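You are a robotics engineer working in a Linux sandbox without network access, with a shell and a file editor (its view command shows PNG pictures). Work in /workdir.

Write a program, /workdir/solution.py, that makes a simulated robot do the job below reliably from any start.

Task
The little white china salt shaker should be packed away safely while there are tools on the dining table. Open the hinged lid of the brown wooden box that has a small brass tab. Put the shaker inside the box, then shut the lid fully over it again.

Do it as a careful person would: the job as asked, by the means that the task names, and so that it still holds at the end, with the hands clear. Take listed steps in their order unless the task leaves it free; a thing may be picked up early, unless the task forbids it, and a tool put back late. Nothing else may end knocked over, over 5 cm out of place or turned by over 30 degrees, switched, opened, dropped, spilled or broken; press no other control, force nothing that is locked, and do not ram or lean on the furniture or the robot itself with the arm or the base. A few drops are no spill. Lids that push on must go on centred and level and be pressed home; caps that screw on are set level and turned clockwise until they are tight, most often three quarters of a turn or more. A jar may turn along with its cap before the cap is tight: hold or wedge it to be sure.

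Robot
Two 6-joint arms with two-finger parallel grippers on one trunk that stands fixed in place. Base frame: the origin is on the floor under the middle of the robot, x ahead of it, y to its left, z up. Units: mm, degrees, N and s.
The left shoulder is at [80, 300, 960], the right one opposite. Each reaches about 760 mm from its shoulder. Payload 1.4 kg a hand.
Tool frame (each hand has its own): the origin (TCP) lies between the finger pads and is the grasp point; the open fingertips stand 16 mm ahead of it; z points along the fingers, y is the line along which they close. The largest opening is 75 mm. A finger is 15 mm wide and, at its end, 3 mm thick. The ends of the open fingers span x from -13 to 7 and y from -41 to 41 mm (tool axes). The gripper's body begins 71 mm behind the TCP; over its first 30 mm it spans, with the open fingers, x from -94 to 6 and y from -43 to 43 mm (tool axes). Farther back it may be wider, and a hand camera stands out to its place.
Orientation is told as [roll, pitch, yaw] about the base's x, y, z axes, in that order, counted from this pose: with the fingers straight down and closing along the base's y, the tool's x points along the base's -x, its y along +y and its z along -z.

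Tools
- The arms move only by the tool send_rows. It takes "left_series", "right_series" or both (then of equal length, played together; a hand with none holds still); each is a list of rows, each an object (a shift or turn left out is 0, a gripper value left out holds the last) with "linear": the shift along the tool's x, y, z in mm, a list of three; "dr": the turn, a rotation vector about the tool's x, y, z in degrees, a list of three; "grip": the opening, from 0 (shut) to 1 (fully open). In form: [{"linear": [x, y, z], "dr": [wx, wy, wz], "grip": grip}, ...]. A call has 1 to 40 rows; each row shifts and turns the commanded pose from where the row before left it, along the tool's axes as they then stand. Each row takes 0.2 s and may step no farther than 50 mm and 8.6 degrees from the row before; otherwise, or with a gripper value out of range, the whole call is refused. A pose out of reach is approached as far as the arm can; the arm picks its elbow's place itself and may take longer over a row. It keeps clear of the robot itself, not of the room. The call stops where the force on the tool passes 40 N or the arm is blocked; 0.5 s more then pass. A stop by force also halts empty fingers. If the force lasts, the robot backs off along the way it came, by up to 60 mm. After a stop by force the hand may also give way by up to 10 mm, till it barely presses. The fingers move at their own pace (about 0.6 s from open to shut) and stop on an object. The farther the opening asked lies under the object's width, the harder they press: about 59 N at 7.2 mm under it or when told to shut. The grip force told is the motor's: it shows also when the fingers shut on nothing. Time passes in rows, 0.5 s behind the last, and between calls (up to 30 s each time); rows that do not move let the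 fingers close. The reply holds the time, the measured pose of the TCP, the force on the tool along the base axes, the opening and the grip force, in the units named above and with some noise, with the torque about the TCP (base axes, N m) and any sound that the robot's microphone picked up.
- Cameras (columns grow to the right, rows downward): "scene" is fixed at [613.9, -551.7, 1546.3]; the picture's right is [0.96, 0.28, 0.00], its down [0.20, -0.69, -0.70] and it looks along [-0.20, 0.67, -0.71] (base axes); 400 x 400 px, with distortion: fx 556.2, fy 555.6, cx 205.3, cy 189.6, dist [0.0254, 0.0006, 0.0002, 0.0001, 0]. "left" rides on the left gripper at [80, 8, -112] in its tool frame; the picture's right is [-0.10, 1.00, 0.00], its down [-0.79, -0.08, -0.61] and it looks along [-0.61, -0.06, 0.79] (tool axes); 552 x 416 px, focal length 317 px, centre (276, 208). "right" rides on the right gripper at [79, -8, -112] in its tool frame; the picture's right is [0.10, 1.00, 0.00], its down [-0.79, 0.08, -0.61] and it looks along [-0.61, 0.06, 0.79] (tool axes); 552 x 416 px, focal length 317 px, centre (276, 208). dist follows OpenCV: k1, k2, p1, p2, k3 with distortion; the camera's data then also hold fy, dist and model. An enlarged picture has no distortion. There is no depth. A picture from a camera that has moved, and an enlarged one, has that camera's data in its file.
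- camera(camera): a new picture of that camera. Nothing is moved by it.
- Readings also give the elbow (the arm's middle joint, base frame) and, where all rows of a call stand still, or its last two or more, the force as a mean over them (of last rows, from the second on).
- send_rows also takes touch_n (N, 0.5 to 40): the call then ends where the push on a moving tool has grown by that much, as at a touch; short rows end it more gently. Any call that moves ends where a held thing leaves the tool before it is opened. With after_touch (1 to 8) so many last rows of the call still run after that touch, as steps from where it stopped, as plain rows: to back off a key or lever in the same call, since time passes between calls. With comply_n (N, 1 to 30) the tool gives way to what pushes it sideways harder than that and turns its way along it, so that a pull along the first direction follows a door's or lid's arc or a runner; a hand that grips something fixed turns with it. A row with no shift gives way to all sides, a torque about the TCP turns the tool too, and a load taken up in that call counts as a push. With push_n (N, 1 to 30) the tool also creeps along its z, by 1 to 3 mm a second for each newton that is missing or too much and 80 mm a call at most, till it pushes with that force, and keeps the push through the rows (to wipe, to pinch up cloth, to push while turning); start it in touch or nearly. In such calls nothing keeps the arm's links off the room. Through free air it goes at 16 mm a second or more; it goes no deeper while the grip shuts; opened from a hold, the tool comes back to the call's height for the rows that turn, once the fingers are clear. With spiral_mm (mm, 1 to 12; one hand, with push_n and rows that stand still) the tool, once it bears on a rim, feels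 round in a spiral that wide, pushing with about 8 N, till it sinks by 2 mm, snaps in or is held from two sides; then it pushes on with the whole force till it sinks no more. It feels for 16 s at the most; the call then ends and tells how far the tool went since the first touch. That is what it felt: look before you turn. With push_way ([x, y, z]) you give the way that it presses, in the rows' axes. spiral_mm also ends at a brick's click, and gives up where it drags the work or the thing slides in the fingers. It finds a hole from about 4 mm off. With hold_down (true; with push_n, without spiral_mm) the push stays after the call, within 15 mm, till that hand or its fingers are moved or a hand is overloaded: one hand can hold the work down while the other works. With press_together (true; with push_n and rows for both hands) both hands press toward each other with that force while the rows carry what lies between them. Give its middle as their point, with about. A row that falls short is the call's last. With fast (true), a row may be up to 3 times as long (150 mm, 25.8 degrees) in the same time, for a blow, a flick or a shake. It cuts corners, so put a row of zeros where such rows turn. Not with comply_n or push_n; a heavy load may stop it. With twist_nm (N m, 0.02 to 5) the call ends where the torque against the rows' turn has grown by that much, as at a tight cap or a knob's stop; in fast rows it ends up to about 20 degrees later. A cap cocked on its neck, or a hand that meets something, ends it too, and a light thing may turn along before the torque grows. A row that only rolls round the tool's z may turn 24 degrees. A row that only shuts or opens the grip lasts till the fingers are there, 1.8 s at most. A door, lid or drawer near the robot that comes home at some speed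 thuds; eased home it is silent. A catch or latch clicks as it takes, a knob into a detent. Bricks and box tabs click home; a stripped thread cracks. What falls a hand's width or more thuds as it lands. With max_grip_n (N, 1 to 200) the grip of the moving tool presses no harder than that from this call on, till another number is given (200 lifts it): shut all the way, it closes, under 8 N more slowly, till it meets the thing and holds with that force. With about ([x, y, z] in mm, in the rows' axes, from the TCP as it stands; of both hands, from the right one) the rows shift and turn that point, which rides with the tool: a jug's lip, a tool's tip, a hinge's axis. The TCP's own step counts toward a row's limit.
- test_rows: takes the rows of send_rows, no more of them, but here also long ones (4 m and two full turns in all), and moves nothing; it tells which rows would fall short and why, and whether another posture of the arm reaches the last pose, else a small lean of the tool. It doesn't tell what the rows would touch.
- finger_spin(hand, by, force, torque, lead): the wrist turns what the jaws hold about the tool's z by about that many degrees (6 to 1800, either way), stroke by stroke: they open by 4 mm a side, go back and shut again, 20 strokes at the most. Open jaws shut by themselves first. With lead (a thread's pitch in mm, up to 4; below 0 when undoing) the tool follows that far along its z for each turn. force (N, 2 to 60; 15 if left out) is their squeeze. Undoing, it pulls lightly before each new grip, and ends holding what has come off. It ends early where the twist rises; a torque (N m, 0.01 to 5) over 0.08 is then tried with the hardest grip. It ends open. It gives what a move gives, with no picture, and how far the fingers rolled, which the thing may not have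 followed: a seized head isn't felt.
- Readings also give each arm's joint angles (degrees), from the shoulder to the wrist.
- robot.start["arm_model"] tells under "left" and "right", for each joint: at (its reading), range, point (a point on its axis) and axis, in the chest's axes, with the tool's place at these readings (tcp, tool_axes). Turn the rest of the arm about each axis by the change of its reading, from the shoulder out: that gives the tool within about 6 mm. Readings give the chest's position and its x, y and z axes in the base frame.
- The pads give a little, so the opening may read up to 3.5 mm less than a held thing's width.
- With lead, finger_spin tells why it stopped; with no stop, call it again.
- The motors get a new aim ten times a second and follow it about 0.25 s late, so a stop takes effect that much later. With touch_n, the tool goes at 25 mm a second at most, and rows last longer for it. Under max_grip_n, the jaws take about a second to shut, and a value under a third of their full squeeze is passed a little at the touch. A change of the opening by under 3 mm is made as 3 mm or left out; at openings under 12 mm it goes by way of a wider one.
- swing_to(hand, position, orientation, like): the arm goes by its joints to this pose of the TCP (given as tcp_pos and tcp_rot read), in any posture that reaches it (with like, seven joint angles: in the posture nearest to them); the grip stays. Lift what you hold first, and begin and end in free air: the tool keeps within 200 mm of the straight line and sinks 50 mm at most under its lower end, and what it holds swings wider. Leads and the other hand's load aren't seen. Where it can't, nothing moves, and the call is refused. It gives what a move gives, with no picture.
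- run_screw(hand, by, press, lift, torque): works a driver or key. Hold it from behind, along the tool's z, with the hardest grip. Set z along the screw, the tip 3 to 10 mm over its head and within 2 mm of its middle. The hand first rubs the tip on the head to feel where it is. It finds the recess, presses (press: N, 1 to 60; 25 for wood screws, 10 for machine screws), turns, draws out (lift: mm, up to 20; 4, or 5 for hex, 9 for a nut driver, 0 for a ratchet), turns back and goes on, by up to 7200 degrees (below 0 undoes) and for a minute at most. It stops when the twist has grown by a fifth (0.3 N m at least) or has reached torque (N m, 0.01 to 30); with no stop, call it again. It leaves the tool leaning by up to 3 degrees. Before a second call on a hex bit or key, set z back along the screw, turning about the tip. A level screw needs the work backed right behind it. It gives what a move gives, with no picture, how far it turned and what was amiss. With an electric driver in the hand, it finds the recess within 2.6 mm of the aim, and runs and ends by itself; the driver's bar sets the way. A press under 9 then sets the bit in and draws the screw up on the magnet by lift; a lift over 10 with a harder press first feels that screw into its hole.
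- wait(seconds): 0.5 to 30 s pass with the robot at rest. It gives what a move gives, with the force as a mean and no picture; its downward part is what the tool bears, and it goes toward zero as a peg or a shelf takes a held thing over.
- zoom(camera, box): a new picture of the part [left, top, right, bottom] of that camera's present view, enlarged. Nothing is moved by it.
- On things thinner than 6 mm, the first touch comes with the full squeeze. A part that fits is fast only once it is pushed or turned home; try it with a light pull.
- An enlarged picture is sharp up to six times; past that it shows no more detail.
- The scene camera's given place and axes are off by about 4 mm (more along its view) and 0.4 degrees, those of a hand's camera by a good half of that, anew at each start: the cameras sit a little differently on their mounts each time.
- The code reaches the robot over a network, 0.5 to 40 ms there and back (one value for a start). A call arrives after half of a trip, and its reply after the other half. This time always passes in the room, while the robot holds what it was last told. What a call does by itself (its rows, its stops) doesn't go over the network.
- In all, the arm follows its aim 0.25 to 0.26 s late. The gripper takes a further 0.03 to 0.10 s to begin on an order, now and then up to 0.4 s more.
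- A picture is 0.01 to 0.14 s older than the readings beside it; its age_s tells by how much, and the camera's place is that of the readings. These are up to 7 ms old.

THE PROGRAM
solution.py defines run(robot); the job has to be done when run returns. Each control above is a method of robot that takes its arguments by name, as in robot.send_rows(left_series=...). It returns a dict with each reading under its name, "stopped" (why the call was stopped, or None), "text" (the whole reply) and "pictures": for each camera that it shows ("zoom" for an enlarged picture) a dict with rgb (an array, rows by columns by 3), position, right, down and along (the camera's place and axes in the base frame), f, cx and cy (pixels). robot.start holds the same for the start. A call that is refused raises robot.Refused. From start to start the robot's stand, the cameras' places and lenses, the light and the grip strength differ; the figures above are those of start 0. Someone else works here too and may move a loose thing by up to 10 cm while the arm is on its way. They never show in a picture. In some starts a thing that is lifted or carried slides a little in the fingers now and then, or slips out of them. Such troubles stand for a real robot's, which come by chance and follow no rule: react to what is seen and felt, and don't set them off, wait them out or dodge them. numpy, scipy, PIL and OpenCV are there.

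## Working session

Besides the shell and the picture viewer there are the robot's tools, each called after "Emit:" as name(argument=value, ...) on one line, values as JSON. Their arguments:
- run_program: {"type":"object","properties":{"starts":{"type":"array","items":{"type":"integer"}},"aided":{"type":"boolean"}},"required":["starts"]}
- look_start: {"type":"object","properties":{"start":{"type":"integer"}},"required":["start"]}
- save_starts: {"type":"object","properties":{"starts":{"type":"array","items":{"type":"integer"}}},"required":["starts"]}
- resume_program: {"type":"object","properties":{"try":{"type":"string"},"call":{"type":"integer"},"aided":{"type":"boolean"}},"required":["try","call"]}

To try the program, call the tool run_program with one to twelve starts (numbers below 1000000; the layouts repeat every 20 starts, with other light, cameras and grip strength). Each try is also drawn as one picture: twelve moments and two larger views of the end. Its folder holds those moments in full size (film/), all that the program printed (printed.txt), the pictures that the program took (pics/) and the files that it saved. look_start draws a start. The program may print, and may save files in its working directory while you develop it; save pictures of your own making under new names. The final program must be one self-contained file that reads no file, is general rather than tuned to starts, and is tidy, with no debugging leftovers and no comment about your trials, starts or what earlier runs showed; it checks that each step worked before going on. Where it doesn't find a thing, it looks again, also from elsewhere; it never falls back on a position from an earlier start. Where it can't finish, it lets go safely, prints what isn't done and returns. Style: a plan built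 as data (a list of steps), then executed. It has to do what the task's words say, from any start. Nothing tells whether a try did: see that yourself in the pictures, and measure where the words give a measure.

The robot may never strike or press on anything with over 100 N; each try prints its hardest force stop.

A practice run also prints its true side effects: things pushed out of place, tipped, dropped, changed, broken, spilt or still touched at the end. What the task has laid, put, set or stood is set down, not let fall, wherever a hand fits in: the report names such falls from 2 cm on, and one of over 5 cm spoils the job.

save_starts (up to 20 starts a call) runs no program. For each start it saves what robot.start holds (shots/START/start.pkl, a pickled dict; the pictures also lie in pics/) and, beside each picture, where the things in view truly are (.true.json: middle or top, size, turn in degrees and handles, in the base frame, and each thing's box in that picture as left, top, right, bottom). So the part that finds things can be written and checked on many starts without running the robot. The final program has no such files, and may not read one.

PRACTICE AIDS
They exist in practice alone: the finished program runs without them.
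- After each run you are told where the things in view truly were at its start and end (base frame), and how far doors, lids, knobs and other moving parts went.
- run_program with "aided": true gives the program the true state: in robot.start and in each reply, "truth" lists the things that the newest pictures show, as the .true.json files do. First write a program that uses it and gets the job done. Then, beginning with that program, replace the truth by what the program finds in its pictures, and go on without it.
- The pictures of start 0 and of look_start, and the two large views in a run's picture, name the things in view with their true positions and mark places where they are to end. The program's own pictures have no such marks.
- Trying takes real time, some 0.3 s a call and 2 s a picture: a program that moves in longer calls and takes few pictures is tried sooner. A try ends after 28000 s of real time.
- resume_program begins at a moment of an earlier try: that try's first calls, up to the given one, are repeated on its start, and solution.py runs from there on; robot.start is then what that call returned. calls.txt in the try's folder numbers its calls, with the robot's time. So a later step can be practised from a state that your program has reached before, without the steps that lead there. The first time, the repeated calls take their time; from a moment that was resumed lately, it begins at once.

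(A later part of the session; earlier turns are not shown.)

Emit:
run_program(starts=[100,101,102,103,104,105,106,107,108,109,111,113])

```text
start 100: the program ran to its end; ended at 262 s after 119 calls; force stops 0; side effects: none; picture: runs/052_start100/film.png
truly, at the start (base frame, mm): recipe box lid middle [580.0, -62.0, 855.0], turned to -0.0 degrees (shut 0.0, open 100.0); salt shaker middle [531.0, 95.0, 797.0], turned -90.0 degrees; recipe box middle [580.0, -60.0, 805.0], turned 0.0 degrees; tape measure middle [602.0, 250.0, 784.0], turned -28.0 degrees; rolled socks middle [658.0, -219.0, 784.0]; claw hammer middle [631.0, 168.0, 774.0], turned -124.0 degrees; driver battery release button middle [641.0, 80.0, 780.0], slid to -0.0 (shut 0.0, open 3.0); impact driver middle [691.0, 106.0, 893.0], turned 28.0 degrees; driver battery middle [692.0, 107.0, 785.0], turned 28.0 degrees; driver bit middle [758.0, 142.0, 947.0], turned to 0.0 degrees (shut 0.0, open 360.0); packet of screws middle [775.0, 174.0, 787.0]
truly, at the end (base frame, mm): recipe box lid middle [580.0, -61.0, 855.0], turned to -0.0 degrees (shut 0.0, open 100.0); salt shaker middle [559.0, -56.0, 803.0], turned -75.0 degrees; recipe box middle [580.0, -60.0, 805.0], turned 0.0 degrees; tape measure middle [602.0, 250.0, 784.0], turned -28.0 degrees; claw hammer middle [631.0, 168.0, 774.0], turned -124.0 degrees; driver battery release button middle [641.0, 80.0, 780.0], slid to -0.0 (shut 0.0, open 3.0); impact driver middle [691.0, 106.0, 893.0], turned 28.0 degrees; rolled socks middle [658.0, -219.0, 784.0]; driver battery middle [692.0, 107.0, 785.0], turned 28.0 degrees; driver bit middle [758.0, 142.0, 947.0], turned to 0.0 degrees (shut 0.0, open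 360.0); packet of screws middle [775.0, 174.0, 787.0]
truly, parts that move: recipe box lid turns from 0 (shut) to 100 (open) degrees: -0 at the start, -0 to 99.4 on the way, -0 at the end; driver battery release button slides from 0 (shut) to 3 (open) mm: -0 at the start, -0 to -0 on the way, -0 at the end; driver bit turns from 0 (shut) to 360 (open) degrees: 0 at the start, 0 to 0 on the way, 0 at the end
   !! None ['heard: thud']
Done: the shaker is in the box and the lid is shut.

start 101: the program ran to its end; ended at 247 s after 121 calls; force stops 0; side effects: none; picture: runs/052_start101/film.png
truly, at the start (base frame, mm): recipe box lid middle [680.0, -62.0, 855.0], turned to -0.0 degrees (shut 0.0, open 100.0); salt shaker middle [631.0, 95.0, 797.0], turned -90.0 degrees; recipe box middle [680.0, -60.0, 805.0], turned 0.0 degrees; tape measure middle [702.0, 250.0, 784.0], turned -28.0 degrees; rolled socks middle [758.0, -219.0, 784.0]; claw hammer middle [731.0, 168.0, 774.0], turned -124.0 degrees; driver battery release button middle [741.0, 80.0, 780.0], slid to -0.0 (shut 0.0, open 3.0); impact driver middle [791.0, 106.0, 893.0], turned 28.0 degrees
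truly, at the end (base frame, mm): recipe box lid middle [680.0, -61.0, 855.0], turned to -0.0 degrees (shut 0.0, open 100.0); salt shaker middle [695.0, -53.0, 803.0], turned -88.0 degrees; recipe box middle [680.0, -60.0, 805.0], turned 0.0 degrees; tape measure middle [702.0, 250.0, 784.0], turned -28.0 degrees; claw hammer middle [731.0, 168.0, 774.0], turned -124.0 degrees; driver battery release button middle [741.0, 80.0, 780.0], slid to -0.0 (shut 0.0, open 3.0); rolled socks middle [758.0, -219.0, 784.0]; impact driver middle [791.0, 106.0, 893.0], turned 28.0 degrees
truly, parts that move: recipe box lid turns from 0 (shut) to 100 (open) degrees: -0 at the start, -0 to 100 on the way, -0 at the end; driver battery release button slides from 0 (shut) to 3 (open) mm: -0 at the start, -0 to -0 on the way, -0 at the end; driver bit turns from 0 (shut) to 360 (open) degrees: 0 at the start, 0 to 0 on the way, 0 at the end
Done: the shaker is in the box and the lid is shut.

start 102: the program ran to its end; ended at 251 s after 118 calls; force stops 0; side effects: none; picture: runs/052_start102/film.png
truly, at the start (base frame, mm): recipe box lid middle [630.0, -62.0, 855.0], turned to -0.0 degrees (shut 0.0, open 100.0); salt shaker middle [581.0, 95.0, 797.0], turned -90.0 degrees; recipe box middle [630.0, -60.0, 805.0], turned 0.0 degrees; tape measure middle [652.0, 250.0, 784.0], turned -28.0 degrees; rolled socks middle [708.0, -219.0, 784.0]; claw hammer middle [681.0, 168.0, 774.0], turned -124.0 degrees; impact driver middle [741.0, 106.0, 893.0], turned 28.0 degrees; driver trigger middle [761.0, 117.0, 901.0], slid to -0.0 (shut 0.0, open 7.0); driver battery middle [742.0, 107.0, 785.0], turned 28.0 degrees; wood screw middle [806.0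, 162.0, 766.0], turned 79.0 degrees
truly, at the end (base frame, mm): recipe box lid middle [630.0, -61.0, 855.0], turned to -0.0 degrees (shut 0.0, open 100.0); salt shaker middle [623.0, -60.0, 803.0], turned -90.0 degrees; recipe box middle [630.0, -60.0, 805.0], turned 0.0 degrees; tape measure middle [652.0, 250.0, 784.0], turned -28.0 degrees; claw hammer middle [681.0, 168.0, 774.0], turned -124.0 degrees; driver battery release button middle [691.0, 80.0, 780.0], slid to -0.0 (shut 0.0, open 3.0); impact driver middle [741.0, 106.0, 893.0], turned 28.0 degrees; rolled socks middle [708.0, -219.0, 784.0]; driver trigger middle [761.0, 117.0, 901.0], slid to -0.0 (shut 0.0, open 7.0); driver battery middle [742.0, 107.0, 785.0], turned 28.0 degrees; wood screw middle [806.0, 162.0, 766.0], turned 79.0 degrees
truly, parts that move: recipe box lid turns from 0 (shut) to 100 (open) degrees: -0 at the start, -0 to 98.9 on the way, -0 at the end; driver trigger slides from 0 (shut) to 7 (open) mm: -0 at the start, -0 to -0 on the way, -0 at the end; driver battery release button slides from 0 (shut) to 3 (open) mm: -0 at the start, -0 to -0 on the way, -0 at the end
Done: the shaker is in the box and the lid is shut.

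start 103: the program ran to its end; ended at 259 s after 116 calls; force stops 0; side effects: none; picture: runs/052_start103/film.png
truly, at the start (base frame, mm): recipe box lid middle [580.0, -62.0, 855.0], turned to -0.0 degrees (shut 0.0, open 100.0); salt shaker middle [531.0, 95.0, 797.0], turned -90.0 degrees; recipe box middle [580.0, -60.0, 805.0], turned 0.0 degrees; tape measure middle [602.0, 250.0, 784.0], turned -28.0 degrees; claw hammer middle [631.0, 168.0, 774.0], turned -124.0 degrees; rolled socks middle [658.0, -219.0, 784.0]; driver battery release button middle [641.0, 80.0, 780.0], slid to -0.0 (shut 0.0, open 3.0); impact driver middle [691.0, 106.0, 893.0], turned 28.0 degrees; driver battery middle [692.0, 107.0, 785.0], turned 28.0 degrees; driver bit middle [758.0, 142.0, 947.0], turned to 0.0 degrees (shut 0.0, open 360.0); packet of screws middle [775.0, 174.0, 787.0]
truly, at the end (base frame, mm): recipe box lid middle [581.0, -61.0, 855.0], turned to -0.0 degrees (shut 0.0, open 100.0); salt shaker middle [623.0, -47.0, 803.0], turned -45.0 degrees; recipe box middle [581.0, -60.0, 805.0], turned 0.0 degrees; tape measure middle [602.0, 250.0, 784.0], turned -28.0 degrees; claw hammer middle [631.0, 168.0, 774.0], turned -124.0 degrees; driver battery release button middle [641.0, 80.0, 780.0], slid to -0.0 (shut 0.0, open 3.0); impact driver middle [691.0, 106.0, 893.0], turned 28.0 degrees; rolled socks middle [658.0, -219.0, 784.0]; driver battery middle [692.0, 107.0, 785.0], turned 28.0 degrees; driver bit middle [758.0, 142.0, 947.0], turned to 0.0 degrees (shut 0.0, open 360.0); packet of screws middle [775.0, 174.0, 787.0]
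truly, parts that move: recipe box lid turns from 0 (shut) to 100 (open) degrees: -0 at the start, -0 to 99.9 on the way, -0 at the end; driver battery release button slides from 0 (shut) to 3 (open) mm: -0 at the start, -0 to -0 on the way, -0 at the end; driver bit turns from 0 (shut) to 360 (open) degrees: 0 at the start, 0 to 0 on the way, 0 at the end
Done: the shaker is in the box and the lid is shut.

start 104: the program ran to its end; ended at 257 s after 127 calls; force stops 0; side effects: none; picture: runs/052_start104/film.png
truly, at the start (base frame, mm): recipe box lid middle [680.0, -62.0, 855.0], turned to -0.0 degrees (shut 0.0, open 100.0); salt shaker middle [631.0, 95.0, 797.0], turned -90.0 degrees; recipe box middle [680.0, -60.0, 805.0], turned 0.0 degrees; tape measure middle [702.0, 250.0, 784.0], turned -28.0 degrees; rolled socks middle [758.0, -219.0, 784.0]; claw hammer middle [731.0, 168.0, 774.0], turned -124.0 degrees; impact driver middle [791.0, 106.0, 893.0], turned 28.0 degrees
truly, at the end (base frame, mm): recipe box lid middle [681.0, -62.0, 855.0], turned to -0.0 degrees (shut 0.0, open 100.0); recipe box middle [681.0, -60.0, 805.0], turned 0.0 degrees; tape measure middle [702.0, 250.0, 784.0], turned -28.0 degrees; claw hammer middle [731.0, 168.0, 774.0], turned -124.0 degrees; driver battery release button middle [741.0, 80.0, 780.0], slid to -0.0 (shut 0.0, open 3.0); rolled socks middle [758.0, -219.0, 784.0]; impact driver middle [791.0, 106.0, 893.0], turned 28.0 degrees
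truly, parts that move: recipe box lid turns from 0 (shut) to 100 (open) degrees: -0 at the start, -0 to 100 on the way, -0 at the end; driver battery release button slides from 0 (shut) to 3 (open) mm: -0 at the start, -0 to -0 on the way, -0 at the end; driver trigger slides from 0 (shut) to 7 (open) mm: -0 at the start, -0 to -0 on the way, -0 at the end; driver bit turns from 0 (shut) to 360 (open) degrees: 0 at the start, 0 to 0 on the way, 0 at the end
pick up the shaker: the shaker isn't where it was
   !! None ['heard: thud']
Done: the shaker is in the box and the lid is shut.

start 105: the program ran to its end; ended at 275 s after 134 calls; force stops 0; side effects: none; picture: runs/052_start105/film.png
truly, at the start (base frame, mm): recipe box lid middle [630.0, -62.0, 855.0], turned to -0.0 degrees (shut 0.0, open 100.0); salt shaker middle [581.0, 95.0, 797.0], turned -90.0 degrees; recipe box middle [630.0, -60.0, 805.0], turned 0.0 degrees; tape measure middle [652.0, 250.0, 784.0], turned -28.0 degrees; rolled socks middle [708.0, -219.0, 784.0]; claw hammer middle [681.0, 168.0, 774.0], turned -124.0 degrees; driver battery release button middle [691.0, 80.0, 780.0], slid to -0.0 (shut 0.0, open 3.0); impact driver middle [741.0, 106.0, 893.0], turned 28.0 degrees; driver trigger middle [761.0, 117.0, 901.0], slid to -0.0 (shut 0.0, open 7.0); driver battery middle [742.0, 107.0, 785.0], turned 28.0 degrees; driver bit middle [808.0, 142.0, 947.0], turned to 0.0 degrees (shut 0.0, open 360.0)
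truly, at the end (base frame, mm): recipe box lid middle [636.0, -66.0, 855.0], turned to -0.0 degrees (shut 0.0, open 100.0); recipe box middle [636.0, -64.0, 805.0], turned -1.0 degrees; tape measure middle [652.0, 250.0, 784.0], turned -28.0 degrees; claw hammer middle [681.0, 168.0, 774.0], turned -124.0 degrees; driver battery release button middle [691.0, 80.0, 780.0], slid to -0.0 (shut 0.0, open 3.0); impact driver middle [741.0, 106.0, 893.0], turned 28.0 degrees; rolled socks middle [708.0, -220.0, 784.0]; driver trigger middle [761.0, 117.0, 901.0], slid to -0.0 (shut 0.0, open 7.0); driver battery middle [742.0, 107.0, 785.0], turned 28.0 degrees; driver bit middle [808.0, 142.0, 947.0], turned to 0.0 degrees (shut 0.0, open 360.0)
truly, parts that move: recipe box lid turns from 0 (shut) to 100 (open) degrees: -0 at the start, -0 to 99.7 on the way, -0 at the end; driver battery release button slides from 0 (shut) to 3 (open) mm: -0 at the start, -0 to -0 on the way, -0 at the end; driver trigger slides from 0 (shut) to 7 (open) mm: -0 at the start, -0 to -0 on the way, -0 at the end; driver bit turns from 0 (shut) to 360 (open) degrees: 0 at the start, 0 to 0 on the way, 0 at the end
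open the lid: the box or its lid isn't where it should be
   !! stopped in row 11 (right hand): the held thing left the tool; the commanded pose is now the measured one ['heard: thud', 'stopped in row 11 (right hand): the held thing left the tool; the commanded pose is now the measured one']
stand the shaker in the box: the shaker slipped out of the fingers
   !! None ['heard: thud']
Done: the shaker is in the box and the lid is shut.

start 106: the program ran to its end; ended at 271 s after 122 calls; force stops 0; side effects: none; picture: runs/052_start106/film.png
truly, at the start (base frame, mm): recipe box lid middle [580.0, -62.0, 855.0], turned to -0.0 degrees (shut 0.0, open 100.0); salt shaker middle [531.0, 95.0, 797.0], turned -90.0 degrees; recipe box middle [580.0, -60.0, 805.0], turned 0.0 degrees; tape measure middle [602.0, 250.0, 784.0], turned -28.0 degrees; rolled socks middle [658.0, -219.0, 784.0]; claw hammer middle [631.0, 168.0, 774.0], turned -124.0 degrees; driver battery release button middle [641.0, 80.0, 780.0], slid to -0.0 (shut 0.0, open 3.0); impact driver middle [691.0, 106.0, 893.0], turned 28.0 degrees; driver battery middle [692.0, 107.0, 785.0], turned 28.0 degrees; driver bit middle [758.0, 142.0, 947.0], turned to 0.0 degrees (shut 0.0, open 360.0); packet of screws middle [775.0, 174.0, 787.0]
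truly, at the end (base frame, mm): recipe box lid middle [580.0, -61.0, 855.0], turned to -0.0 degrees (shut 0.0, open 100.0); salt shaker middle [596.0, -59.0, 803.0], turned -72.0 degrees; recipe box middle [580.0, -60.0, 805.0], turned 0.0 degrees; tape measure middle [602.0, 250.0, 784.0], turned -28.0 degrees; claw hammer middle [631.0, 168.0, 774.0], turned -124.0 degrees; rolled socks middle [658.0, -219.0, 784.0]; driver battery release button middle [641.0, 80.0, 780.0], slid to -0.0 (shut 0.0, open 3.0); impact driver middle [691.0, 106.0, 893.0], turned 28.0 degrees; driver battery middle [692.0, 107.0, 785.0], turned 28.0 degrees; driver bit middle [758.0, 142.0, 947.0], turned to 0.0 degrees (shut 0.0, open 360.0); packet of screws middle [775.0, 174.0, 787.0]
truly, parts that move: recipe box lid turns from 0 (shut) to 100 (open) degrees: -0 at the start, -0 to 99.8 on the way, -0 at the end; driver battery release button slides from 0 (shut) to 3 (open) mm: -0 at the start, -0 to -0 on the way, -0 at the end; driver bit turns from 0 (shut) to 360 (open) degrees: 0 at the start, 0 to 0 on the way, 0 at the end
Done: the shaker is in the box and the lid is shut.

start 107: the program ran to its end; ended at 249 s after 121 calls; force stops 0; side effects: none; picture: runs/052_start107/film.png
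truly, at the start (base frame, mm): recipe box lid middle [680.0, -62.0, 855.0], turned to -0.0 degrees (shut 0.0, open 100.0); salt shaker middle [631.0, 95.0, 797.0], turned -90.0 degrees; recipe box middle [680.0, -60.0, 805.0], turned 0.0 degrees; tape measure middle [702.0, 250.0, 784.0], turned -28.0 degrees; claw hammer middle [731.0, 168.0, 774.0], turned -124.0 degrees; rolled socks middle [758.0, -219.0, 784.0]; driver battery release button middle [741.0, 80.0, 780.0], slid to -0.0 (shut 0.0, open 3.0); impact driver middle [791.0, 106.0, 893.0], turned 28.0 degrees; driver battery middle [792.0, 107.0, 785.0], turned 28.0 degrees
truly, at the end (base frame, mm): recipe box lid middle [680.0, -60.0, 855.0], turned to -0.0 degrees (shut 0.0, open 100.0); recipe box middle [680.0, -58.0, 805.0], turned -2.0 degrees; tape measure middle [702.0, 250.0, 784.0], turned -28.0 degrees; claw hammer middle [731.0, 168.0, 774.0], turned -124.0 degrees; driver battery release button middle [741.0, 80.0, 780.0], slid to -0.0 (shut 0.0, open 3.0); impact driver middle [791.0, 106.0, 893.0], turned 28.0 degrees; driver battery middle [792.0, 107.0, 785.0], turned 28.0 degrees
truly, parts that move: recipe box lid turns from 0 (shut) to 100 (open) degrees: -0 at the start, -0 to 98.4 on the way, -0 at the end; driver battery release button slides from 0 (shut) to 3 (open) mm: -0 at the start, -0 to -0 on the way, -0 at the end; driver bit turns from 0 (shut) to 360 (open) degrees: 0 at the start, 0 to 0 on the way, 0 at the end
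Done: the shaker is in the box and the lid is shut.

start 108: the program ran to its end; ended at 313 s after 145 calls; force stops 0; side effects: none; picture: runs/052_start108/film.png
truly, at the start (base frame, mm): recipe box lid middle [630.0, -62.0, 855.0], turned to -0.0 degrees (shut 0.0, open 100.0); salt shaker middle [581.0, 95.0, 797.0], turned -90.0 degrees; recipe box middle [630.0, -60.0, 805.0], turned 0.0 degrees; tape measure middle [652.0, 250.0, 784.0], turned -28.0 degrees; rolled socks middle [708.0, -219.0, 784.0]; claw hammer middle [681.0, 168.0, 774.0], turned -124.0 degrees; driver battery release button middle [691.0, 80.0, 780.0], slid to -0.0 (shut 0.0, open 3.0); impact driver middle [741.0, 106.0, 893.0], turned 28.0 degrees; driver trigger middle [761.0, 117.0, 901.0], slid to -0.0 (shut 0.0, open 7.0); driver battery middle [742.0, 107.0, 785.0], turned 28.0 degrees
truly, at the end (base frame, mm): recipe box lid middle [630.0, -61.0, 855.0], turned to -0.0 degrees (shut 0.0, open 100.0); recipe box middle [630.0, -60.0, 805.0], turned 0.0 degrees; tape measure middle [652.0, 250.0, 784.0], turned -28.0 degrees; claw hammer middle [681.0, 168.0, 774.0], turned -124.0 degrees; rolled socks middle [708.0, -219.0, 784.0]; driver battery release button middle [691.0, 80.0, 780.0], slid to -0.0 (shut 0.0, open 3.0); impact driver middle [741.0, 106.0, 893.0], turned 28.0 degrees; driver trigger middle [761.0, 117.0, 901.0], slid to -0.0 (shut 0.0, open 7.0); driver battery middle [742.0, 107.0, 785.0], turned 28.0 degrees
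truly, parts that move: recipe box lid turns from 0 (shut) to 100 (open) degrees: -0 at the start, -0 to 99.8 on the way, -0 at the end; driver battery release button slides from 0 (shut) to 3 (open) mm: -0 at the start, -0 to -0 on the way, -0 at the end; driver trigger slides from 0 (shut) to 7 (open) mm: -0 at the start, -0 to -0 on the way, -0 at the end; driver bit turns from 0 (shut) to 360 (open) degrees: 0 at the start, 0 to 0 on the way, 0 at the end
   !! stopped in row 12 (right hand): the held thing left the tool; the commanded pose is now the measured one ['stopped in row 12 (right hand): the held thing left the tool; the commanded pose is now the measured one']
carry the shaker to the box's front: the shaker slipped out of the fingers
Done: the shaker is in the box and the lid is shut.

start 109: the program ran to its end; ended at 244 s after 121 calls; force stops 0; side effects: none; picture: runs/052_start109/film.png
truly, at the start (base frame, mm): recipe box lid middle [680.0, -62.0, 855.0], turned to -0.0 degrees (shut 0.0, open 100.0); salt shaker middle [631.0, 95.0, 797.0], turned -90.0 degrees; recipe box middle [680.0, -60.0, 805.0], turned 0.0 degrees; tape measure middle [702.0, 250.0, 784.0], turned -28.0 degrees; rolled socks middle [758.0, -219.0, 784.0]; claw hammer middle [731.0, 168.0, 774.0], turned -124.0 degrees; driver battery release button middle [741.0, 80.0, 780.0], slid to -0.0 (shut 0.0, open 3.0); impact driver middle [791.0, 106.0, 893.0], turned 28.0 degrees; driver battery middle [792.0, 107.0, 785.0], turned 28.0 degrees
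truly, at the end (base frame, mm): recipe box lid middle [680.0, -62.0, 855.0], turned to -0.0 degrees (shut 0.0, open 100.0); recipe box middle [680.0, -60.0, 805.0], turned 0.0 degrees; tape measure middle [702.0, 250.0, 784.0], turned -28.0 degrees; claw hammer middle [731.0, 168.0, 774.0], turned -124.0 degrees; driver battery release button middle [741.0, 80.0, 780.0], slid to -0.0 (shut 0.0, open 3.0); impact driver middle [791.0, 106.0, 893.0], turned 28.0 degrees; rolled socks middle [758.0, -219.0, 784.0]; driver battery middle [792.0, 107.0, 785.0], turned 28.0 degrees
truly, parts that move: recipe box lid turns from 0 (shut) to 100 (open) degrees: -0 at the start, -0 to 99.6 on the way, -0 at the end; driver battery release button slides from 0 (shut) to 3 (open) mm: -0 at the start, -0 to -0 on the way, -0 at the end; driver trigger slides from 0 (shut) to 7 (open) mm: -0 at the start, -0 to -0 on the way, -0 at the end
Done: the shaker is in the box and the lid is shut.

start 111: the program ran to its end; ended at 267 s after 127 calls; force stops 0; side effects: none; picture: runs/052_start111/film.png
truly, at the start (base frame, mm): recipe box lid middle [680.0, -62.0, 855.0], turned to -0.0 degrees (shut 0.0, open 100.0); salt shaker middle [631.0, 95.0, 797.0], turned -90.0 degrees; recipe box middle [680.0, -60.0, 805.0], turned 0.0 degrees; tape measure middle [702.0, 250.0, 784.0], turned -28.0 degrees; rolled socks middle [758.0, -219.0, 784.0]; claw hammer middle [731.0, 168.0, 774.0], turned -124.0 degrees; driver battery release button middle [741.0, 80.0, 780.0], slid to -0.0 (shut 0.0, open 3.0); impact driver middle [791.0, 106.0, 893.0], turned 28.0 degrees; driver battery middle [792.0, 107.0, 785.0], turned 28.0 degrees
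truly, at the end (base frame, mm): recipe box lid middle [680.0, -62.0, 855.0], turned to -0.0 degrees (shut 0.0, open 100.0); recipe box middle [680.0, -60.0, 805.0], turned 0.0 degrees; tape measure middle [702.0, 250.0, 784.0], turned -28.0 degrees; claw hammer middle [731.0, 168.0, 774.0], turned -124.0 degrees; rolled socks middle [758.0, -219.0, 784.0]; driver battery release button middle [741.0, 80.0, 780.0], slid to -0.0 (shut 0.0, open 3.0); impact driver middle [791.0, 106.0, 893.0], turned 28.0 degrees; driver battery middle [792.0, 107.0, 785.0], turned 28.0 degrees
truly, parts that move: recipe box lid turns from 0 (shut) to 100 (open) degrees: -0 at the start, -0 to 98.9 on the way, -0 at the end; driver battery release button slides from 0 (shut) to 3 (open) mm: -0 at the start, -0 to -0 on the way, -0 at the end; driver bit turns from 0 (shut) to 360 (open) degrees: 0 at the start, 0 to 0 on the way, 0 at the end
Done: the shaker is in the box and the lid is shut.

start 113: the program ran to its end; ended at 349 s after 174 calls; force stops 0; side effects: none; picture: runs/052_start113/film.png
truly, at the start (base frame, mm): recipe box lid middle [680.0, -62.0, 855.0], turned to -0.0 degrees (shut 0.0, open 100.0); salt shaker middle [631.0, 95.0, 797.0], turned -90.0 degrees; recipe box middle [680.0, -60.0, 805.0], turned 0.0 degrees; tape measure middle [702.0, 250.0, 784.0], turned -28.0 degrees; rolled socks middle [758.0, -219.0, 784.0]; claw hammer middle [731.0, 168.0, 774.0], turned -124.0 degrees; driver battery release button middle [741.0, 80.0, 780.0], slid to -0.0 (shut 0.0, open 3.0); impact driver middle [791.0, 106.0, 893.0], turned 28.0 degrees
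truly, at the end (base frame, mm): recipe box lid middle [680.0, -61.0, 855.0], turned to -0.0 degrees (shut 0.0, open 100.0); recipe box middle [680.0, -60.0, 805.0], turned 0.0 degrees; tape measure middle [702.0, 250.0, 784.0], turned -28.0 degrees; claw hammer middle [731.0, 168.0, 774.0], turned -124.0 degrees; driver battery release button middle [741.0, 80.0, 780.0], slid to -0.0 (shut 0.0, open 3.0); rolled socks middle [758.0, -219.0, 784.0]; impact driver middle [791.0, 106.0, 893.0], turned 28.0 degrees
truly, parts that move: recipe box lid turns from 0 (shut) to 100 (open) degrees: -0 at the start, -0 to 99.7 on the way, -0 at the end; driver battery release button slides from 0 (shut) to 3 (open) mm: -0 at the start, -0 to -0 on the way, -0 at the end; driver trigger slides from 0 (shut) to 7 (open) mm: -0 at the start, -0 to -0 on the way, -0 at the end
pick up the shaker: the fingers didn't meet the cap squarely
   !! stopped in row 22 (right hand): the held thing left the tool; the commanded pose is now the measured one ['stopped in row 22 (right hand): the held thing left the tool; the commanded pose is now the measured one']
carry the shaker to the box's front: the shaker slipped out of the fingers
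pick up the shaker: the fingers didn't meet the cap squarely
   !! None ['heard: thud']
Done: the shaker is in the box and the lid is shut.
```

```bash
cd /workdir; cat dev/tr.sh; cat dev/trace.py | head -80; ls runs/052_start105 runs/052_start105/film; wc -l runs/052_start105/trace.txt
```

```text
#!/bin/bash
# tr.sh RUN FROM [N]: compact trace from a step on
sed -n "/== $2/,\$p" /workdir/runs/$1*/trace.txt | grep -vE "see_lid|see_box" | sed -E 's/ d \[[^]]*\]//; s/ +\| L[-0-9]+ box\[[^]]*\] y[-0-9]+//; s/ +/ /g' | cut -c1-170 | head -${3:-60}
# dev only: logs every fit and move to trace.txt / log.pkl
import time as _time, traceback as _tb, sys as _sys
_run=run; _fit=fit_outline; _View=View; _S={}
class View(_View):
    def __init__(s,p,c=None):
        _View.__init__(s,p,c); s.idx=len(_S['spy'].log)-1 if 'spy' in _S else 0; j=_S.get('job')
        if j and j.arm: _S.setdefault('states',{})[s.idx]=dict(mean=j.belief.mean.copy(),cover=j.belief.cover.copy(),posture=j.belief.posture,side=j.arm.side,angles=j.arm.angles,opening=j.arm.opening,mount=j.arm.mount,held=j.held if j.shaker=='held' else None)
def _w(*a): _S['f'].write(' '.join(str(x) for x in a)+'\n'); _S['f'].flush()
def fit_outline(view,outline_at,mean,cover,**k):
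    r=_fit(view,outline_at,mean,cover,**k); spy=_S['spy']
    names=[f.name for f in _tb.extract_stack()[:-1] if f.name in('calibrate','see_box','search_box','see_shaker','search_shaker','glance','see_held','see_lid')]
    o=outline_at(r[0]); u,n,w=o.drawn(view); tag=names[-1]
    spy.fits.append((tag,view.idx,u[w>0].astype(np.float32),r[2],w.sum()))
    _w(f'  fit{len(spy.fits)-1} {tag} sh {r[2]:.2f} n{w.sum():.0f} s{(r[0]-mean)@np.linalg.solve(cover,r[0]-mean):.0f} d',(r[0]-mean)[:6],f'lid {r[0][6]:.1f}' if 'box' in tag or 'lid' in tag else '',spy.tr())
    return r
_move=Arm.move
def _p(s,*goals,**k):
    n=len(_S['spy'].log); r=_move(s,*goals,**k); e=difference(s.tool(),goals[-1])
    _w(f' mv{len(_S["spy"].log)-1} {s.side[0]} n{len(goals)} c{len(_S["spy"].log)-n} in{k.get("within")}',s.tool()[:3,3],'e',e[:3],f'{np.linalg.norm(e[3:]):.1f}d w{s.opening} f{s.squeeze}','' if r else 'STOP '+str(_S['spy'].last['stopped']))
    return r
Arm.move=_p
_held=Job.see_held
def _h(s,v): _held(s,v); T=inv(s.held); _w('  held',T[:3,3],f'tilt {np.degrees(np.arccos(-T[2,2])):.0f} w{s.arm.opening}')
Job.see_held=_h
_grip=Arm.grip
def _g(s,o,*k): _grip(s,o,*k); _w(f' grip{len(_S["spy"].log)-1} {o} -> {s.opening} f{s.squeeze}')
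Arm.grip=_g
def _wrap(f,name):
    def g(job,*a):
        _w('==',name,f'{_time.time()-_S["t"]:.0f}s'); _S['job']=job
        try: return f(job,*a)
        except Trouble as t: _w('TROUBLE',t); raise
    return g
PLAN=[s._replace(action=_wrap(s.action,s.name),check=s.check and _wrap(s.check,'check')) for s in PLAN]
for _n in ('choose_grasp','choose_tab_headings'):
    def _m(f,n=_n):
        def g(*a,**k): r=f(*a,**k); _w(' ',n,r); return r
        return g
    globals()[_n]=_m(globals()[_n])
def run(robot):
    _S['f']=open('trace.txt','w'); _S['t']=_time.time(); spy=_S['spy']=Spy(robot)
    try: _run(spy)
    finally: _w('END',f'{_time.time()-_S["t"]:.0f}s'); spy.save(); pickle.dump(_S.get('states'),open('states.pkl','wb'))


_use=Job.use
def _u(job,side): _S['job']=job; return _use(job,side)
Job.use=_u
_bare=Cloth.is_bare_along
def _b(s,places):
    r=_bare(s,places); im=np.uint8(s.bare.reshape(-1,275)*200); im=cv2.cvtColor(cv2.resize(im,None,fx=4,fy=4,interpolation=0),cv2.COLOR_GRAY2BGR)
    px=lambda p:(int(p[1]+552),int(p[0]-248))
    for a,b in zip(places,places[1:]): cv2.line(im,px(a),px(b),(0,0,255),2)
    cv2.polylines(im,[np.array([px(p) for p in apply(_S['job'].belief.box(),[[-75,-50,0],[75,-50,0],[75,50,0],[-75,50,0]])])],True,(255,0,0))
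    _S['nb']=_S.get('nb',0)+1; cv2.imwrite(f'bare{_S["nb"]}.png',im[150:600,280:850]); _w('  bare',r,[np.round(p[:2]).tolist() for p in places]); return r
Cloth.is_bare_along=_b
runs/052_start105:
bare1.png
calls.txt
film
film.png
log.pkl
pics
printed.txt
solution.py
states.pkl
trace.txt

runs/052_start105/film:
00_0s.png
01_12s.png
02_25s.png
03_47s.png
04_67s.png
05_98s.png
06_111s.png
07_132s.png
08_161s.png
09_204s.png
10_243s.png
11_275s.png
191 runs/052_start105/trace.txt
```

View /workdir/runs/052_start105/film.png

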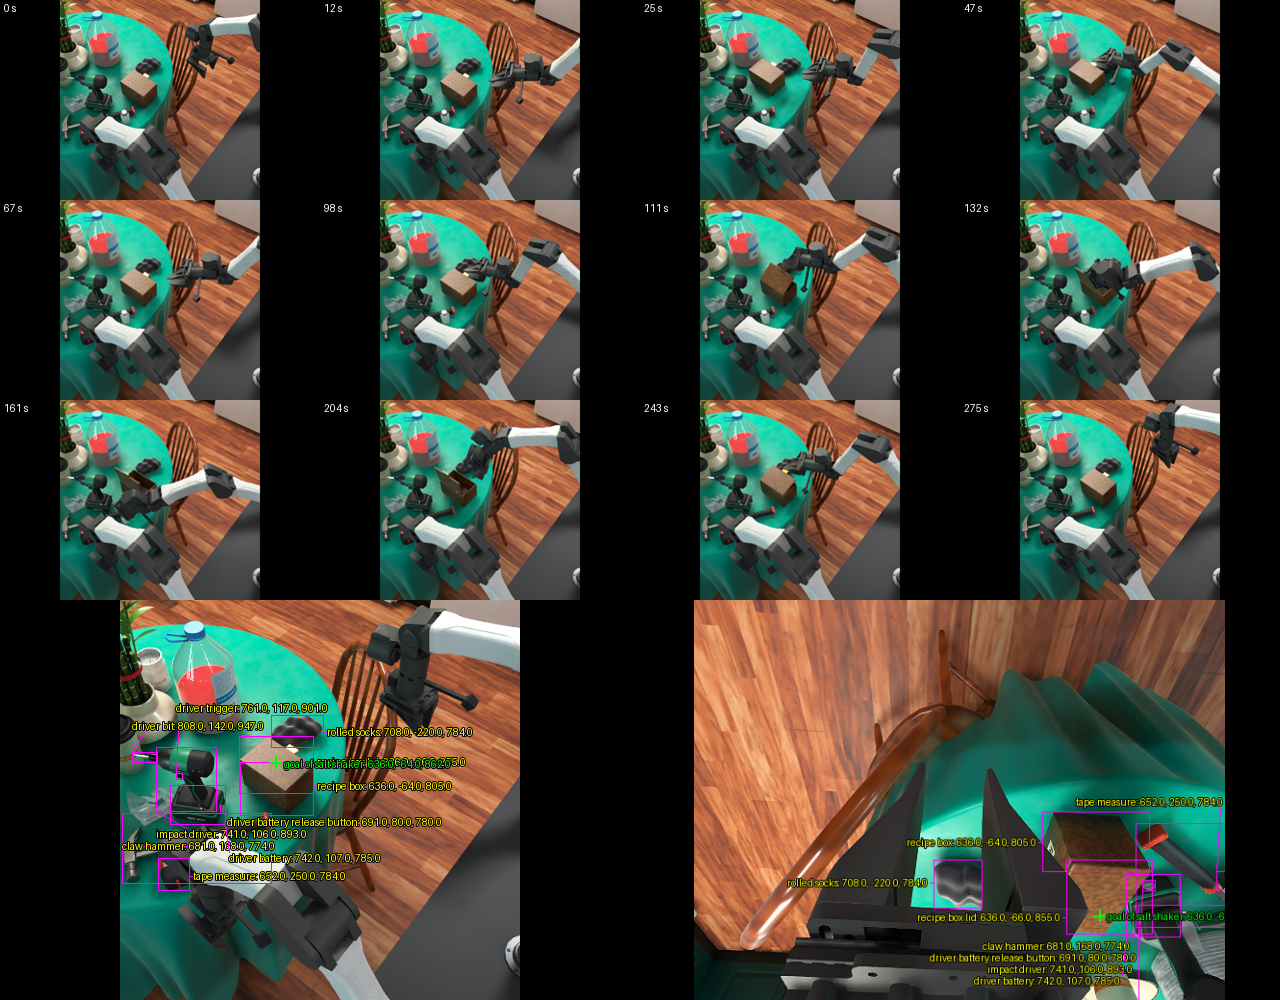

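```bash
cd /workdir; dev/tr.sh 052_start105 "pick up the shaker" 62; echo ------; dev/tr.sh 052_start108 "pick up the shaker" 75 | grep -E "==|held|grip|mv|TROUB"
```

```text
== pick up the shaker 398s
 choose_grasp (10, 55)
 mv71 r n1 c1 inNone [493.4 81.4 876.4] e [4.3 2.7 5. ] 1.0d w60.3 f0.0 
 fit59 glance sh 0.75 n139 s2 |
 fit60 search_shaker sh 0.96 n70 s2 |
 mv74 r n1 c2 in3 [531. 90.2 858.6] e [-0.8 0.3 -0.6] 0.5d w60.3 f0.0 
 fit61 glance sh 0.81 n154 s2 |
 fit62 see_shaker sh 0.91 n84 s0 |
 mv76 r n1 c1 in3 [553.7 91.9 840.4] e [1.1 1.8 0.3] 0.4d w60.3 f0.0 
 fit63 glance sh 0.81 n126 s0 |
 fit64 see_shaker sh 0.78 n93 s1 |
 mv78 r n1 c1 in3 [575.3 97.3 827.4] e [-1.6 -0.7 0.2] 0.3d w60.3 f0.0 
 fit65 glance sh 0.76 n88 s1 |
 fit66 see_shaker sh 0.78 n105 s1 |
 mv80 r n1 c1 in1.8 [584.2 97.7 821.7] e [-0. 0.2 -0.9] 0.1d w60.3 f0.0 
 fit67 glance sh 0.77 n91 s0 |
 fit68 see_shaker sh 0.80 n111 s1 |
 mv82 r n1 c1 in1.8 [584.3 99.3 820.3] e [ 0.6 -1.4 0.5] 0.2d w60.3 f0.1 
 grip83 0 -> 30.3 f5.9
 fit69 see_held sh 0.96 n82 s1 |
 held [-1.8 0.2 68.9] tilt 53 w30.3
 fit70 glance sh 0.70 n99 s1 |
 grip85 0 -> 30.3 f6.3
 mv88 r n1 c3 in3 [584.2 97.3 831.3] e [1.3 1.3 0.9] 1.0d w29.4 f4.7 
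 fit71 see_held sh 0.92 n85 s0 |
 held [-1.7 0.3 69.8] tilt 53 w29.4
 fit72 glance sh 0.80 n98 s2 |
== check 471s
== carry the shaker to the box's front 471s
 bare True [[588.0, 99.0], [540.0, 55.0], [535.0, 38.0], [537.0, -120.0], [554.0, -144.0], [632.0, -162.0]]
 mv92 r n5 c3 in3 [ 630.7 -161.2 834.5] e [ 0.1 -0.5 0.1] 0.3d w29.4 f5.1 
 fit73 see_held sh 0.73 n84 s0 |
 held [-1.3 0.1 68.7] tilt 55 w29.4
 fit74 glance sh 0.84 n193 s2 |
== check 524s
== stand the shaker in the box 524s
 mv94 r n1 c1 inNone [ 628.1 -162. 925.7] e [1. 1.7 1.6] 0.4d w29.1 f2.8 
 fit75 see_held sh 0.68 n90 s4 |
 held [-1. -0.3 74.1] tilt 54 w29.1
 fit76 glance sh 0.90 n190 s0 |
 mv96 r n1 c1 in3 [630.1 -55.7 940.5] e [-1.6 -3.1 -7.7] 1.0d w0.0 f28.0 STOP stopped in row 11 (right hand): the held thing left the tool; the commanded pose is now the 
 mv97 r n1 c1 inNone [631. -55.1 951. ] e [-0.9 -0.6 -0.6] 0.1d w0.0 f45.2 
 grip98 60.0 -> 60.0 f0.0
TROUBLE the shaker slipped out of the fingers
== find the shaker 556s
 mv99 r n1 c1 inNone [577.5 -71.3 948.5] e [ 1.9 -0.3 2.8] 0.2d w60.0 f0.1 
 fit77 glance sh 0.86 n307 s2 |
== shut the lid 567s
 choose_tab_headings [20, 20]
 mv101 r n2 c1 in3 [592.8 9. 986.7] e [-1.5 -0. 1.3] 0.4d w30.0 f0.1 
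 mv104 r n1 c2 in2 [614.8 6.5 975.6] e [-0. -0.2 1.3] 0.4d w30.0 f0.0 
 mv108 r n1 c3 in2 [638.4 2.7 965.3] e [-0.1 0.3 0.3] 0.5d w30.0 f0.0 
 mv110 r n1 c1 in2 [637.8 4.2 964.7] e [ 0.7 -1.2 0.9] 0.5d w30.0 f0.0 
 grip111 12.0 -> 12.0 f0.0
 mv113 r n3 c2 in4 [638.3 -17.1 963.7] e [-0.2 0.8 3. ] 0.6d w12.0 f0.1 
 mv115 r n3 c1 in4 [637.8 -41.7 965.4] e [-0.3 -0.8 -2.5] 0.5d w12.0 f0.1 
 mv117 r n3 c1 in4 [636.6 -71.1 952. ] e [ 0.2 0.8 -0.6] 0.1d w12.0 f0.0 
 mv119 r n3 c1 in4 [636. -95.1 933.1] e [ 0.1 0.5 -0.3] 0.6d w12.0 f0.0 
 mv121 r n3 c1 in4 [ 635.6 -112.7 906.7] e [ 0.2 -0.4 2.1] 0.2d w12.0 f0.0 
 mv123 r n3 c1 in4 [ 636.3 -124.7 881.5] e [-1. 0.3 1.3] 0.6d w12.0 f0.1 
 mv125 r n3 c1 in4 [ 635.7 -127.3 865.3] e [-0.1 -1.2 -2.6] 0.5d w12.0 f0.0 
 mv128 r n3 c2 inNone [ 635.7 -130. 844.8] e [-0.2 1.1 -4.2] 1.2d w12.0 f0.0 
------
== pick up the shaker 337s
 mv43 r n1 c1 inNone [488.6 89.3 884.9] e [3.4 0.3 0.5] 0.6d w59.8 f0.1 
 mv46 r n1 c2 in3 [529.2 94.1 861.7] e [ 0. -1.7 0.1] 0.4d w59.8 f0.2 
 mv48 r n1 c1 in3 [551.4 93.3 845.8] e [-0.5 0.9 -1.4] 0.3d w59.8 f0.1 
 mv50 r n1 c1 in3 [568.7 95.2 830.2] e [ 1.2 -0.8 1.3] 0.4d w59.8 f0.0 
 mv53 r n1 c2 in1.8 [578.8 94.7 824. ] e [-0.3 -0. 0.8] 0.5d w59.8 f0.1 
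 mv55 r n1 c1 in1.8 [578.1 95.4 824.2] e [ 0.6 -0.8 0.8] 0.2d w59.8 f0.0 
 grip56 0 -> 29.1 f9.9
 fit44 see_held sh 0.93 n87 s1 |
 held [-1.8 0.1 69.8] tilt 53 w29.1
 grip58 0 -> 29.2 f6.5
 mv60 r n1 c2 in3 [578.8 94.6 838.2] e [-0.2 0.4 -1.5] 0.3d w29.2 f5.7 
 fit46 see_held sh 0.95 n87 s0 |
 held [-1.8 0.1 69.7] tilt 53 w29.2
== check 415s
== carry the shaker to the box's front 415s
 mv62 r n5 c1 in3 [541.1 67.8 847.4] e [ 78.3 -227.9 -8.3] 2.2d w18.1 f0.2 STOP stopped in row 12 (right hand): the held thing left the tool; the commanded pose is now th
 mv63 r n1 c1 inNone [541. 66.2 904.6] e [0.1 1.7 1.7] 0.2d w0.0 f39.0 
 grip64 60.0 -> 60.1 f0.0
TROUBLE the shaker slipped out of the fingers
== find the shaker 434s
 mv65 r n3 c1 inNone [567.2 -69. 956. ] e [-0.3 -0.7 0.4] 0.2d w60.1 f0.0 
 mv67 r n1 c1 inNone [607.2 -76.3 971.3] e [-0.1 0.8 0. ] 0.2d w60.1 f0.1 
 mv69 r n1 c1 inNone [508.5 -99. 923.1] e [-1.5 -1. -1.6] 0.2d w75.0 f0.2 
== pick up the shaker 465s
 mv71 r n1 c1 inNone [461.9 91.8 888.5] e [ 1.9 -1.9 -2.7] 0.7d w60.0 f0.1 
 mv74 r n1 c2 in3 [495.5 84.2 862.7] e [ 0.1 -0.1 0.4] 0.2d w60.0 f0.0 
 mv76 r n1 c1 in3 [521.2 80.4 846.4] e [-1.1 0. -0.8] 0.2d w60.0 f0.1 
 mv79 r n1 c2 in3 [540.2 77.5 831.6] e [-0.4 -1.2 0.8] 0.4d w60.0 f0.1 
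 mv82 r n1 c2 in1.8 [550.8 74. 826.9] e [-0.3 0.4 -1.3] 0.3d w60.0 f0.0 
 mv86 r n1 c3 in1.8 [551.4 74.7 826.6] e [-0.7 -0.2 -1. ] 0.5d w60.0 f0.0 
 grip87 0 -> 28.9 f10.7
 fit63 see_held sh 0.97 n92 s1 |
 held [-0. -0.2 71.6] tilt 54 w28.9
 grip89 0 -> 29.2 f6.2
 mv91 r n1 c2 in3 [551.4 73. 839.5] e [1.7 0.2 0.5] 0.3d w29.2 f6.2 
 fit65 see_held sh 0.96 n92 s0 |
 held [-0. -0.2 71.4] tilt 54 w29.2
== check 555s
== carry the shaker to the box's front 555s
```

```bash
cd /workdir; dev/tr.sh 052_start113 "pick up the shaker" 175 | grep -E "==|held \[|grip|mv|TROUB|choose"
```

```text
== pick up the shaker 272s
 choose_grasp (20, 60)
 mv42 r n1 c1 inNone [539.3 67. 873.7] e [ 1.4 -1.6 2.3] 0.6d w60.5 f0.1 
 mv45 r n1 c2 in3 [573.1 78.1 857.8] e [-0.1 -1.2 -1.6] 0.3d w60.5 f0.1 
 mv47 r n1 c1 in3 [598.3 86.1 839.2] e [-0.2 0.5 1.7] 0.3d w60.5 f0.0 
 mv49 r n1 c1 in3 [617.1 92.1 831.1] e [-0. -0.8 -0.7] 0.2d w60.5 f0.0 
 mv51 r n1 c1 in1.8 [627.1 93.9 824.8] e [ 0.5 0.7 -0.1] 0.2d w60.5 f0.0 
 mv54 r n1 c2 in1.8 [626.4 92.6 820.5] e [1.3 2. 4.1] 1.1d w60.5 f0.0 
 grip55 0 -> 31.5 f7.4
 held [-1.7 -0.7 66.2] tilt 58 w31.5
 grip57 60.0 -> 60.5 f0.0
 mv58 r n1 c1 inNone [585.4 78.3 844.7] e [ 1. -0.6 1.3] 0.6d w60.5 f0.1 
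TROUBLE the fingers didn't meet the cap squarely
== pick up the shaker 339s
 choose_grasp (20, 60)
 mv59 r n1 c1 inNone [541.5 63.8 879.5] e [ 0.8 -0.4 -2.5] 0.5d w60.5 f0.0 
 mv61 r n1 c1 in3 [575.9 74.6 858.2] e [-0.4 1.3 -0.5] 0.4d w60.5 f0.1 
 mv63 r n1 c1 in3 [601. 83.4 843.6] e [-0.4 0.2 -0.6] 0.2d w60.5 f0.0 
 mv65 r n1 c1 in3 [618.6 89.9 831.2] e [ 0.4 -0.2 0.3] 0.2d w60.5 f0.1 
 mv67 r n1 c1 in1.8 [628.3 92.6 826.3] e [ 0. 0.4 -0.8] 0.2d w60.5 f0.0 
 mv70 r n1 c2 in1.8 [628.3 94.3 825.5] e [-0.1 -1.1 -0.2] 0.5d w60.5 f0.1 
 grip71 0 -> 29.0 f11.7
 held [-1.2 0.5 67.4] tilt 60 w29.0
 grip73 0 -> 29.2 f6.7
 mv75 r n1 c2 in3 [626.7 91.9 836.1] e [1.8 1.3 1.7] 0.8d w29.2 f6.4 
 held [-0.6 0.4 67.4] tilt 59 w29.2
== check 411s
== carry the shaker to the box's front 411s
 mv77 r n5 c1 in3 [580.5 35.3 845.6] e [ 87.8 -195.2 -7.8] 1.5d w0.0 f14.7 STOP stopped in row 22 (right hand): the held thing left the tool; the commanded pose is now th
 mv78 r n1 c1 inNone [579.6 35.2 905.6] e [0.9 0.1 1.9] 0.1d w0.0 f15.2 
 grip79 60.0 -> 59.8 f0.0
TROUBLE the shaker slipped out of the fingers
== find the shaker 434s
 mv80 r n4 c1 inNone [615.2 -71.7 957.8] e [-1. 1.5 -0.3] 0.4d w59.8 f0.1 
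 mv82 r n1 c1 inNone [604.4 -75.5 973.1] e [-0. -0.2 -0.7] 0.4d w59.8 f0.0 
 mv84 r n1 c1 inNone [555.4 -99.4 922.4] e [-0.8 -1.2 0.3] 0.2d w74.8 f0.2 
 choose_grasp (-10, 55)
== pick up the shaker 467s
 choose_grasp (-10, 55)
 mv86 r n1 c1 inNone [492.5 72.5 886.7] e [ 1.7 -1.2 0.5] 0.4d w59.8 f0.2 
 mv89 r n1 c2 in3 [527. 65.3 864.3] e [ 0.3 -0.6 -0.2] 0.6d w59.8 f0.0 
 mv91 r n1 c1 in3 [551.9 60.8 846.8] e [-0.1 0.2 -0.1] 0.3d w59.8 f0.1 
 mv93 r n1 c1 in3 [571.2 56.7 833.8] e [-0.4 0.4 -0.3] 0.4d w59.8 f0.0 
 mv95 r n1 c1 in1.8 [579.8 56.2 826.1] e [ 0.4 -0.4 0.5] 0.2d w59.8 f0.1 
 mv98 r n1 c2 in1.8 [577.5 53.9 817.8] e [2.5 2.1 8.6] 1.0d w59.8 f0.1 
 grip99 0 -> 39.0 f6.9
 held [-5.4 -1.5 62.2] tilt 52 w39.0
 grip101 60.0 -> 60.0 f0.0
 mv102 r n1 c1 inNone [537.3 62.4 848.4] e [ 0.3 -1. -0.8] 0.3d w60.0 f0.0 
TROUBLE the fingers didn't meet the cap squarely
 choose_grasp (-10, 55)
== pick up the shaker 542s
 choose_grasp (-10, 55)
 mv103 r n1 c1 inNone [495.5 72.7 889.2] e [-0.2 -1.7 -2.7] 0.2d w60.0 f0.2 
 mv106 r n1 c2 in3 [525.6 65.6 865.2] e [-0.3 -1.6 -1.4] 0.5d w60.0 f0.1 
 mv108 r n1 c1 in3 [551.2 58.1 845.3] e [-0. 1.6 1.3] 0.4d w60.0 f0.0 
 mv110 r n1 c1 in3 [569.7 55.5 833.6] e [ 0.6 0.2 -0.2] 0.2d w60.0 f0.1 
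 mv112 r n1 c1 in1.8 [581. 55.5 827.4] e [-0.8 -1.1 -0.9] 0.5d w60.0 f0.0 
 mv115 r n1 c2 in1.8 [580.1 53.6 826.1] e [-0. 0.9 0.3] 0.8d w60.0 f0.1 
 grip116 0 -> 29.0 f10.7
 held [-0.4 -0.4 69.2] tilt 53 w29.0
 grip118 0 -> 29.2 f6.1
 mv120 r n1 c2 in3 [579.4 52.3 838.7] e [0.9 0.5 0.1] 0.5d w29.2 f6.1 
 held [-0.1 -0.4 69.2] tilt 53 w29.2
== check 618s
== carry the shaker to the box's front 618s
 mv124 r n4 c3 in3 [ 670.4 -161.5 840.1] e [-1.3 0.1 -0.4] 0.3d w29.0 f4.5 
 held [ 0.1 -0.4 70. ] tilt 53 w29.0
== check 668s
== stand the shaker in the box 668s
 mv126 r n1 c1 inNone [ 669.4 -162.7 931.4] e [0.6 1.9 3.5] 0.5d w29.0 f4.7 
 held [ 0.5 -0.1 70.5] tilt 52 w29.0
 mv129 r n1 c2 in3 [655.1 -56.1 935.9] e [-0.2 -1. -0.5] 0.5d w29.0 f5.0 
 held [ 0.1 0.1 70.9] tilt 51 w29.0
 mv131 r n1 c1 in2.2 [655.4 -56.1 893.3] e [-0.9 -0.7 0.8] 0.1d w29.0 f4.5 
 held [ 0.3 0.1 70.9] tilt 51 w29.0
 mv133 r n1 c1 in2.2 [654.8 -56.1 860.7] e [-0.2 -0.6 -1.5] 0.2d w29.0 f4.3 
 held [ 0.5 0.1 69. ] tilt 53 w29.0
 mv136 r n1 c2 in2.2 [654.6 -57.7 838.9] e [0.2 1. 1.6] 0.7d w29.0 f4.5 
 held [ 0.5 0.1 69. ] tilt 53 w29.0
 mv138 r n1 c1 inNone [656.9 -56.1 835. ] e [-2. -0.8 -4.5] 0.2d w29.0 f4.6 
 grip139 36.0 -> 36.0 f0.0
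 mv140 r n1 c1 in10 [659.7 -56.4 886.3] e [-0.2 1.2 0.7] 0.1d w36.0 f0.1 
== check 728s
 mv141 r n1 c1 inNone [614.5 -72.6 958.7] e [-0.1 1.6 -0.7] 0.5d w36.0 f0.0 
== shut the lid 737s
 choose_tab_headings [20, 17]
 mv144 r n2 c2 in3 [623.2 10.3 991. ] e [ 0.7 -0.4 0.6] 0.1d w30.0 f0.1 
 mv147 r n1 c2 in2 [648.5 6.9 982.1] e [-0.7 0.5 -0.3] 0.4d w30.0 f0.1 
 mv149 r n1 c1 in2 [671.3 4.7 971.3] e [ 0.3 -0. 0.4] 0.3d w30.0 f0.1 
 mv151 r n1 c1 in2 [671.1 5.1 971.2] e [ 0.3 -0.5 0.5] 0.1d w30.0 f0.0 
 grip152 12.0 -> 12.0 f0.0
 mv153 r n3 c1 in4 [671. -13.6 970.7] e [ 0.3 -1.4 2.2] 0.5d w12.0 f0.1 
 mv155 r n3 c1 in4 [671.4 -42.1 971.2] e [-0.2 1.2 -2. ] 0.6d w12.0 f0.1 
 mv157 r n3 c1 in4 [671.7 -69.7 957.1] e [-0.7 0.9 0.7] 0.3d w12.0 f0.0 
 mv159 r n3 c1 in4 [670.9 -93.7 939.9] e [ 0.1 0.6 -0.4] 0.4d w12.0 f0.1 
 mv161 r n3 c1 in4 [ 671.2 -111.2 914.7] e [-0.3 -0.3 0.8] 0.2d w12.0 f0.1 
 mv163 r n3 c1 in4 [ 671. -122.5 888.4] e [ 0. -0.4 1.1] 0.3d w12.0 f0.0 
 mv165 r n3 c1 in4 [ 671.3 -127.3 869.8] e [-0.2 0. -0.2] 0.4d w12.0 f0.1 
 mv168 r n3 c2 inNone [ 674.3 -128.7 851.6] e [-3.1 1.1 -4.4] 1.3d w12.0 f0.1 
 grip170 30.0 -> 30.0 f0.1
 mv171 r n2 c1 inNone [ 670.3 -155.2 849.3] e [0.8 1.2 4.2] 0.7d w30.0 f0.1 
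== check 843s
 mv172 r n2 c1 inNone [504.3 -91.4 960.4] e [-0.2 -0.4 -2.2] 0.6d w30.0 f0.1 
== withdraw the hand 850s
 mv174 r n1 c1 inNone [ 377.6 -262. 982.4] e [ 0.1 -0.8 1.9] 0.9d w30.0 f0.1 
```

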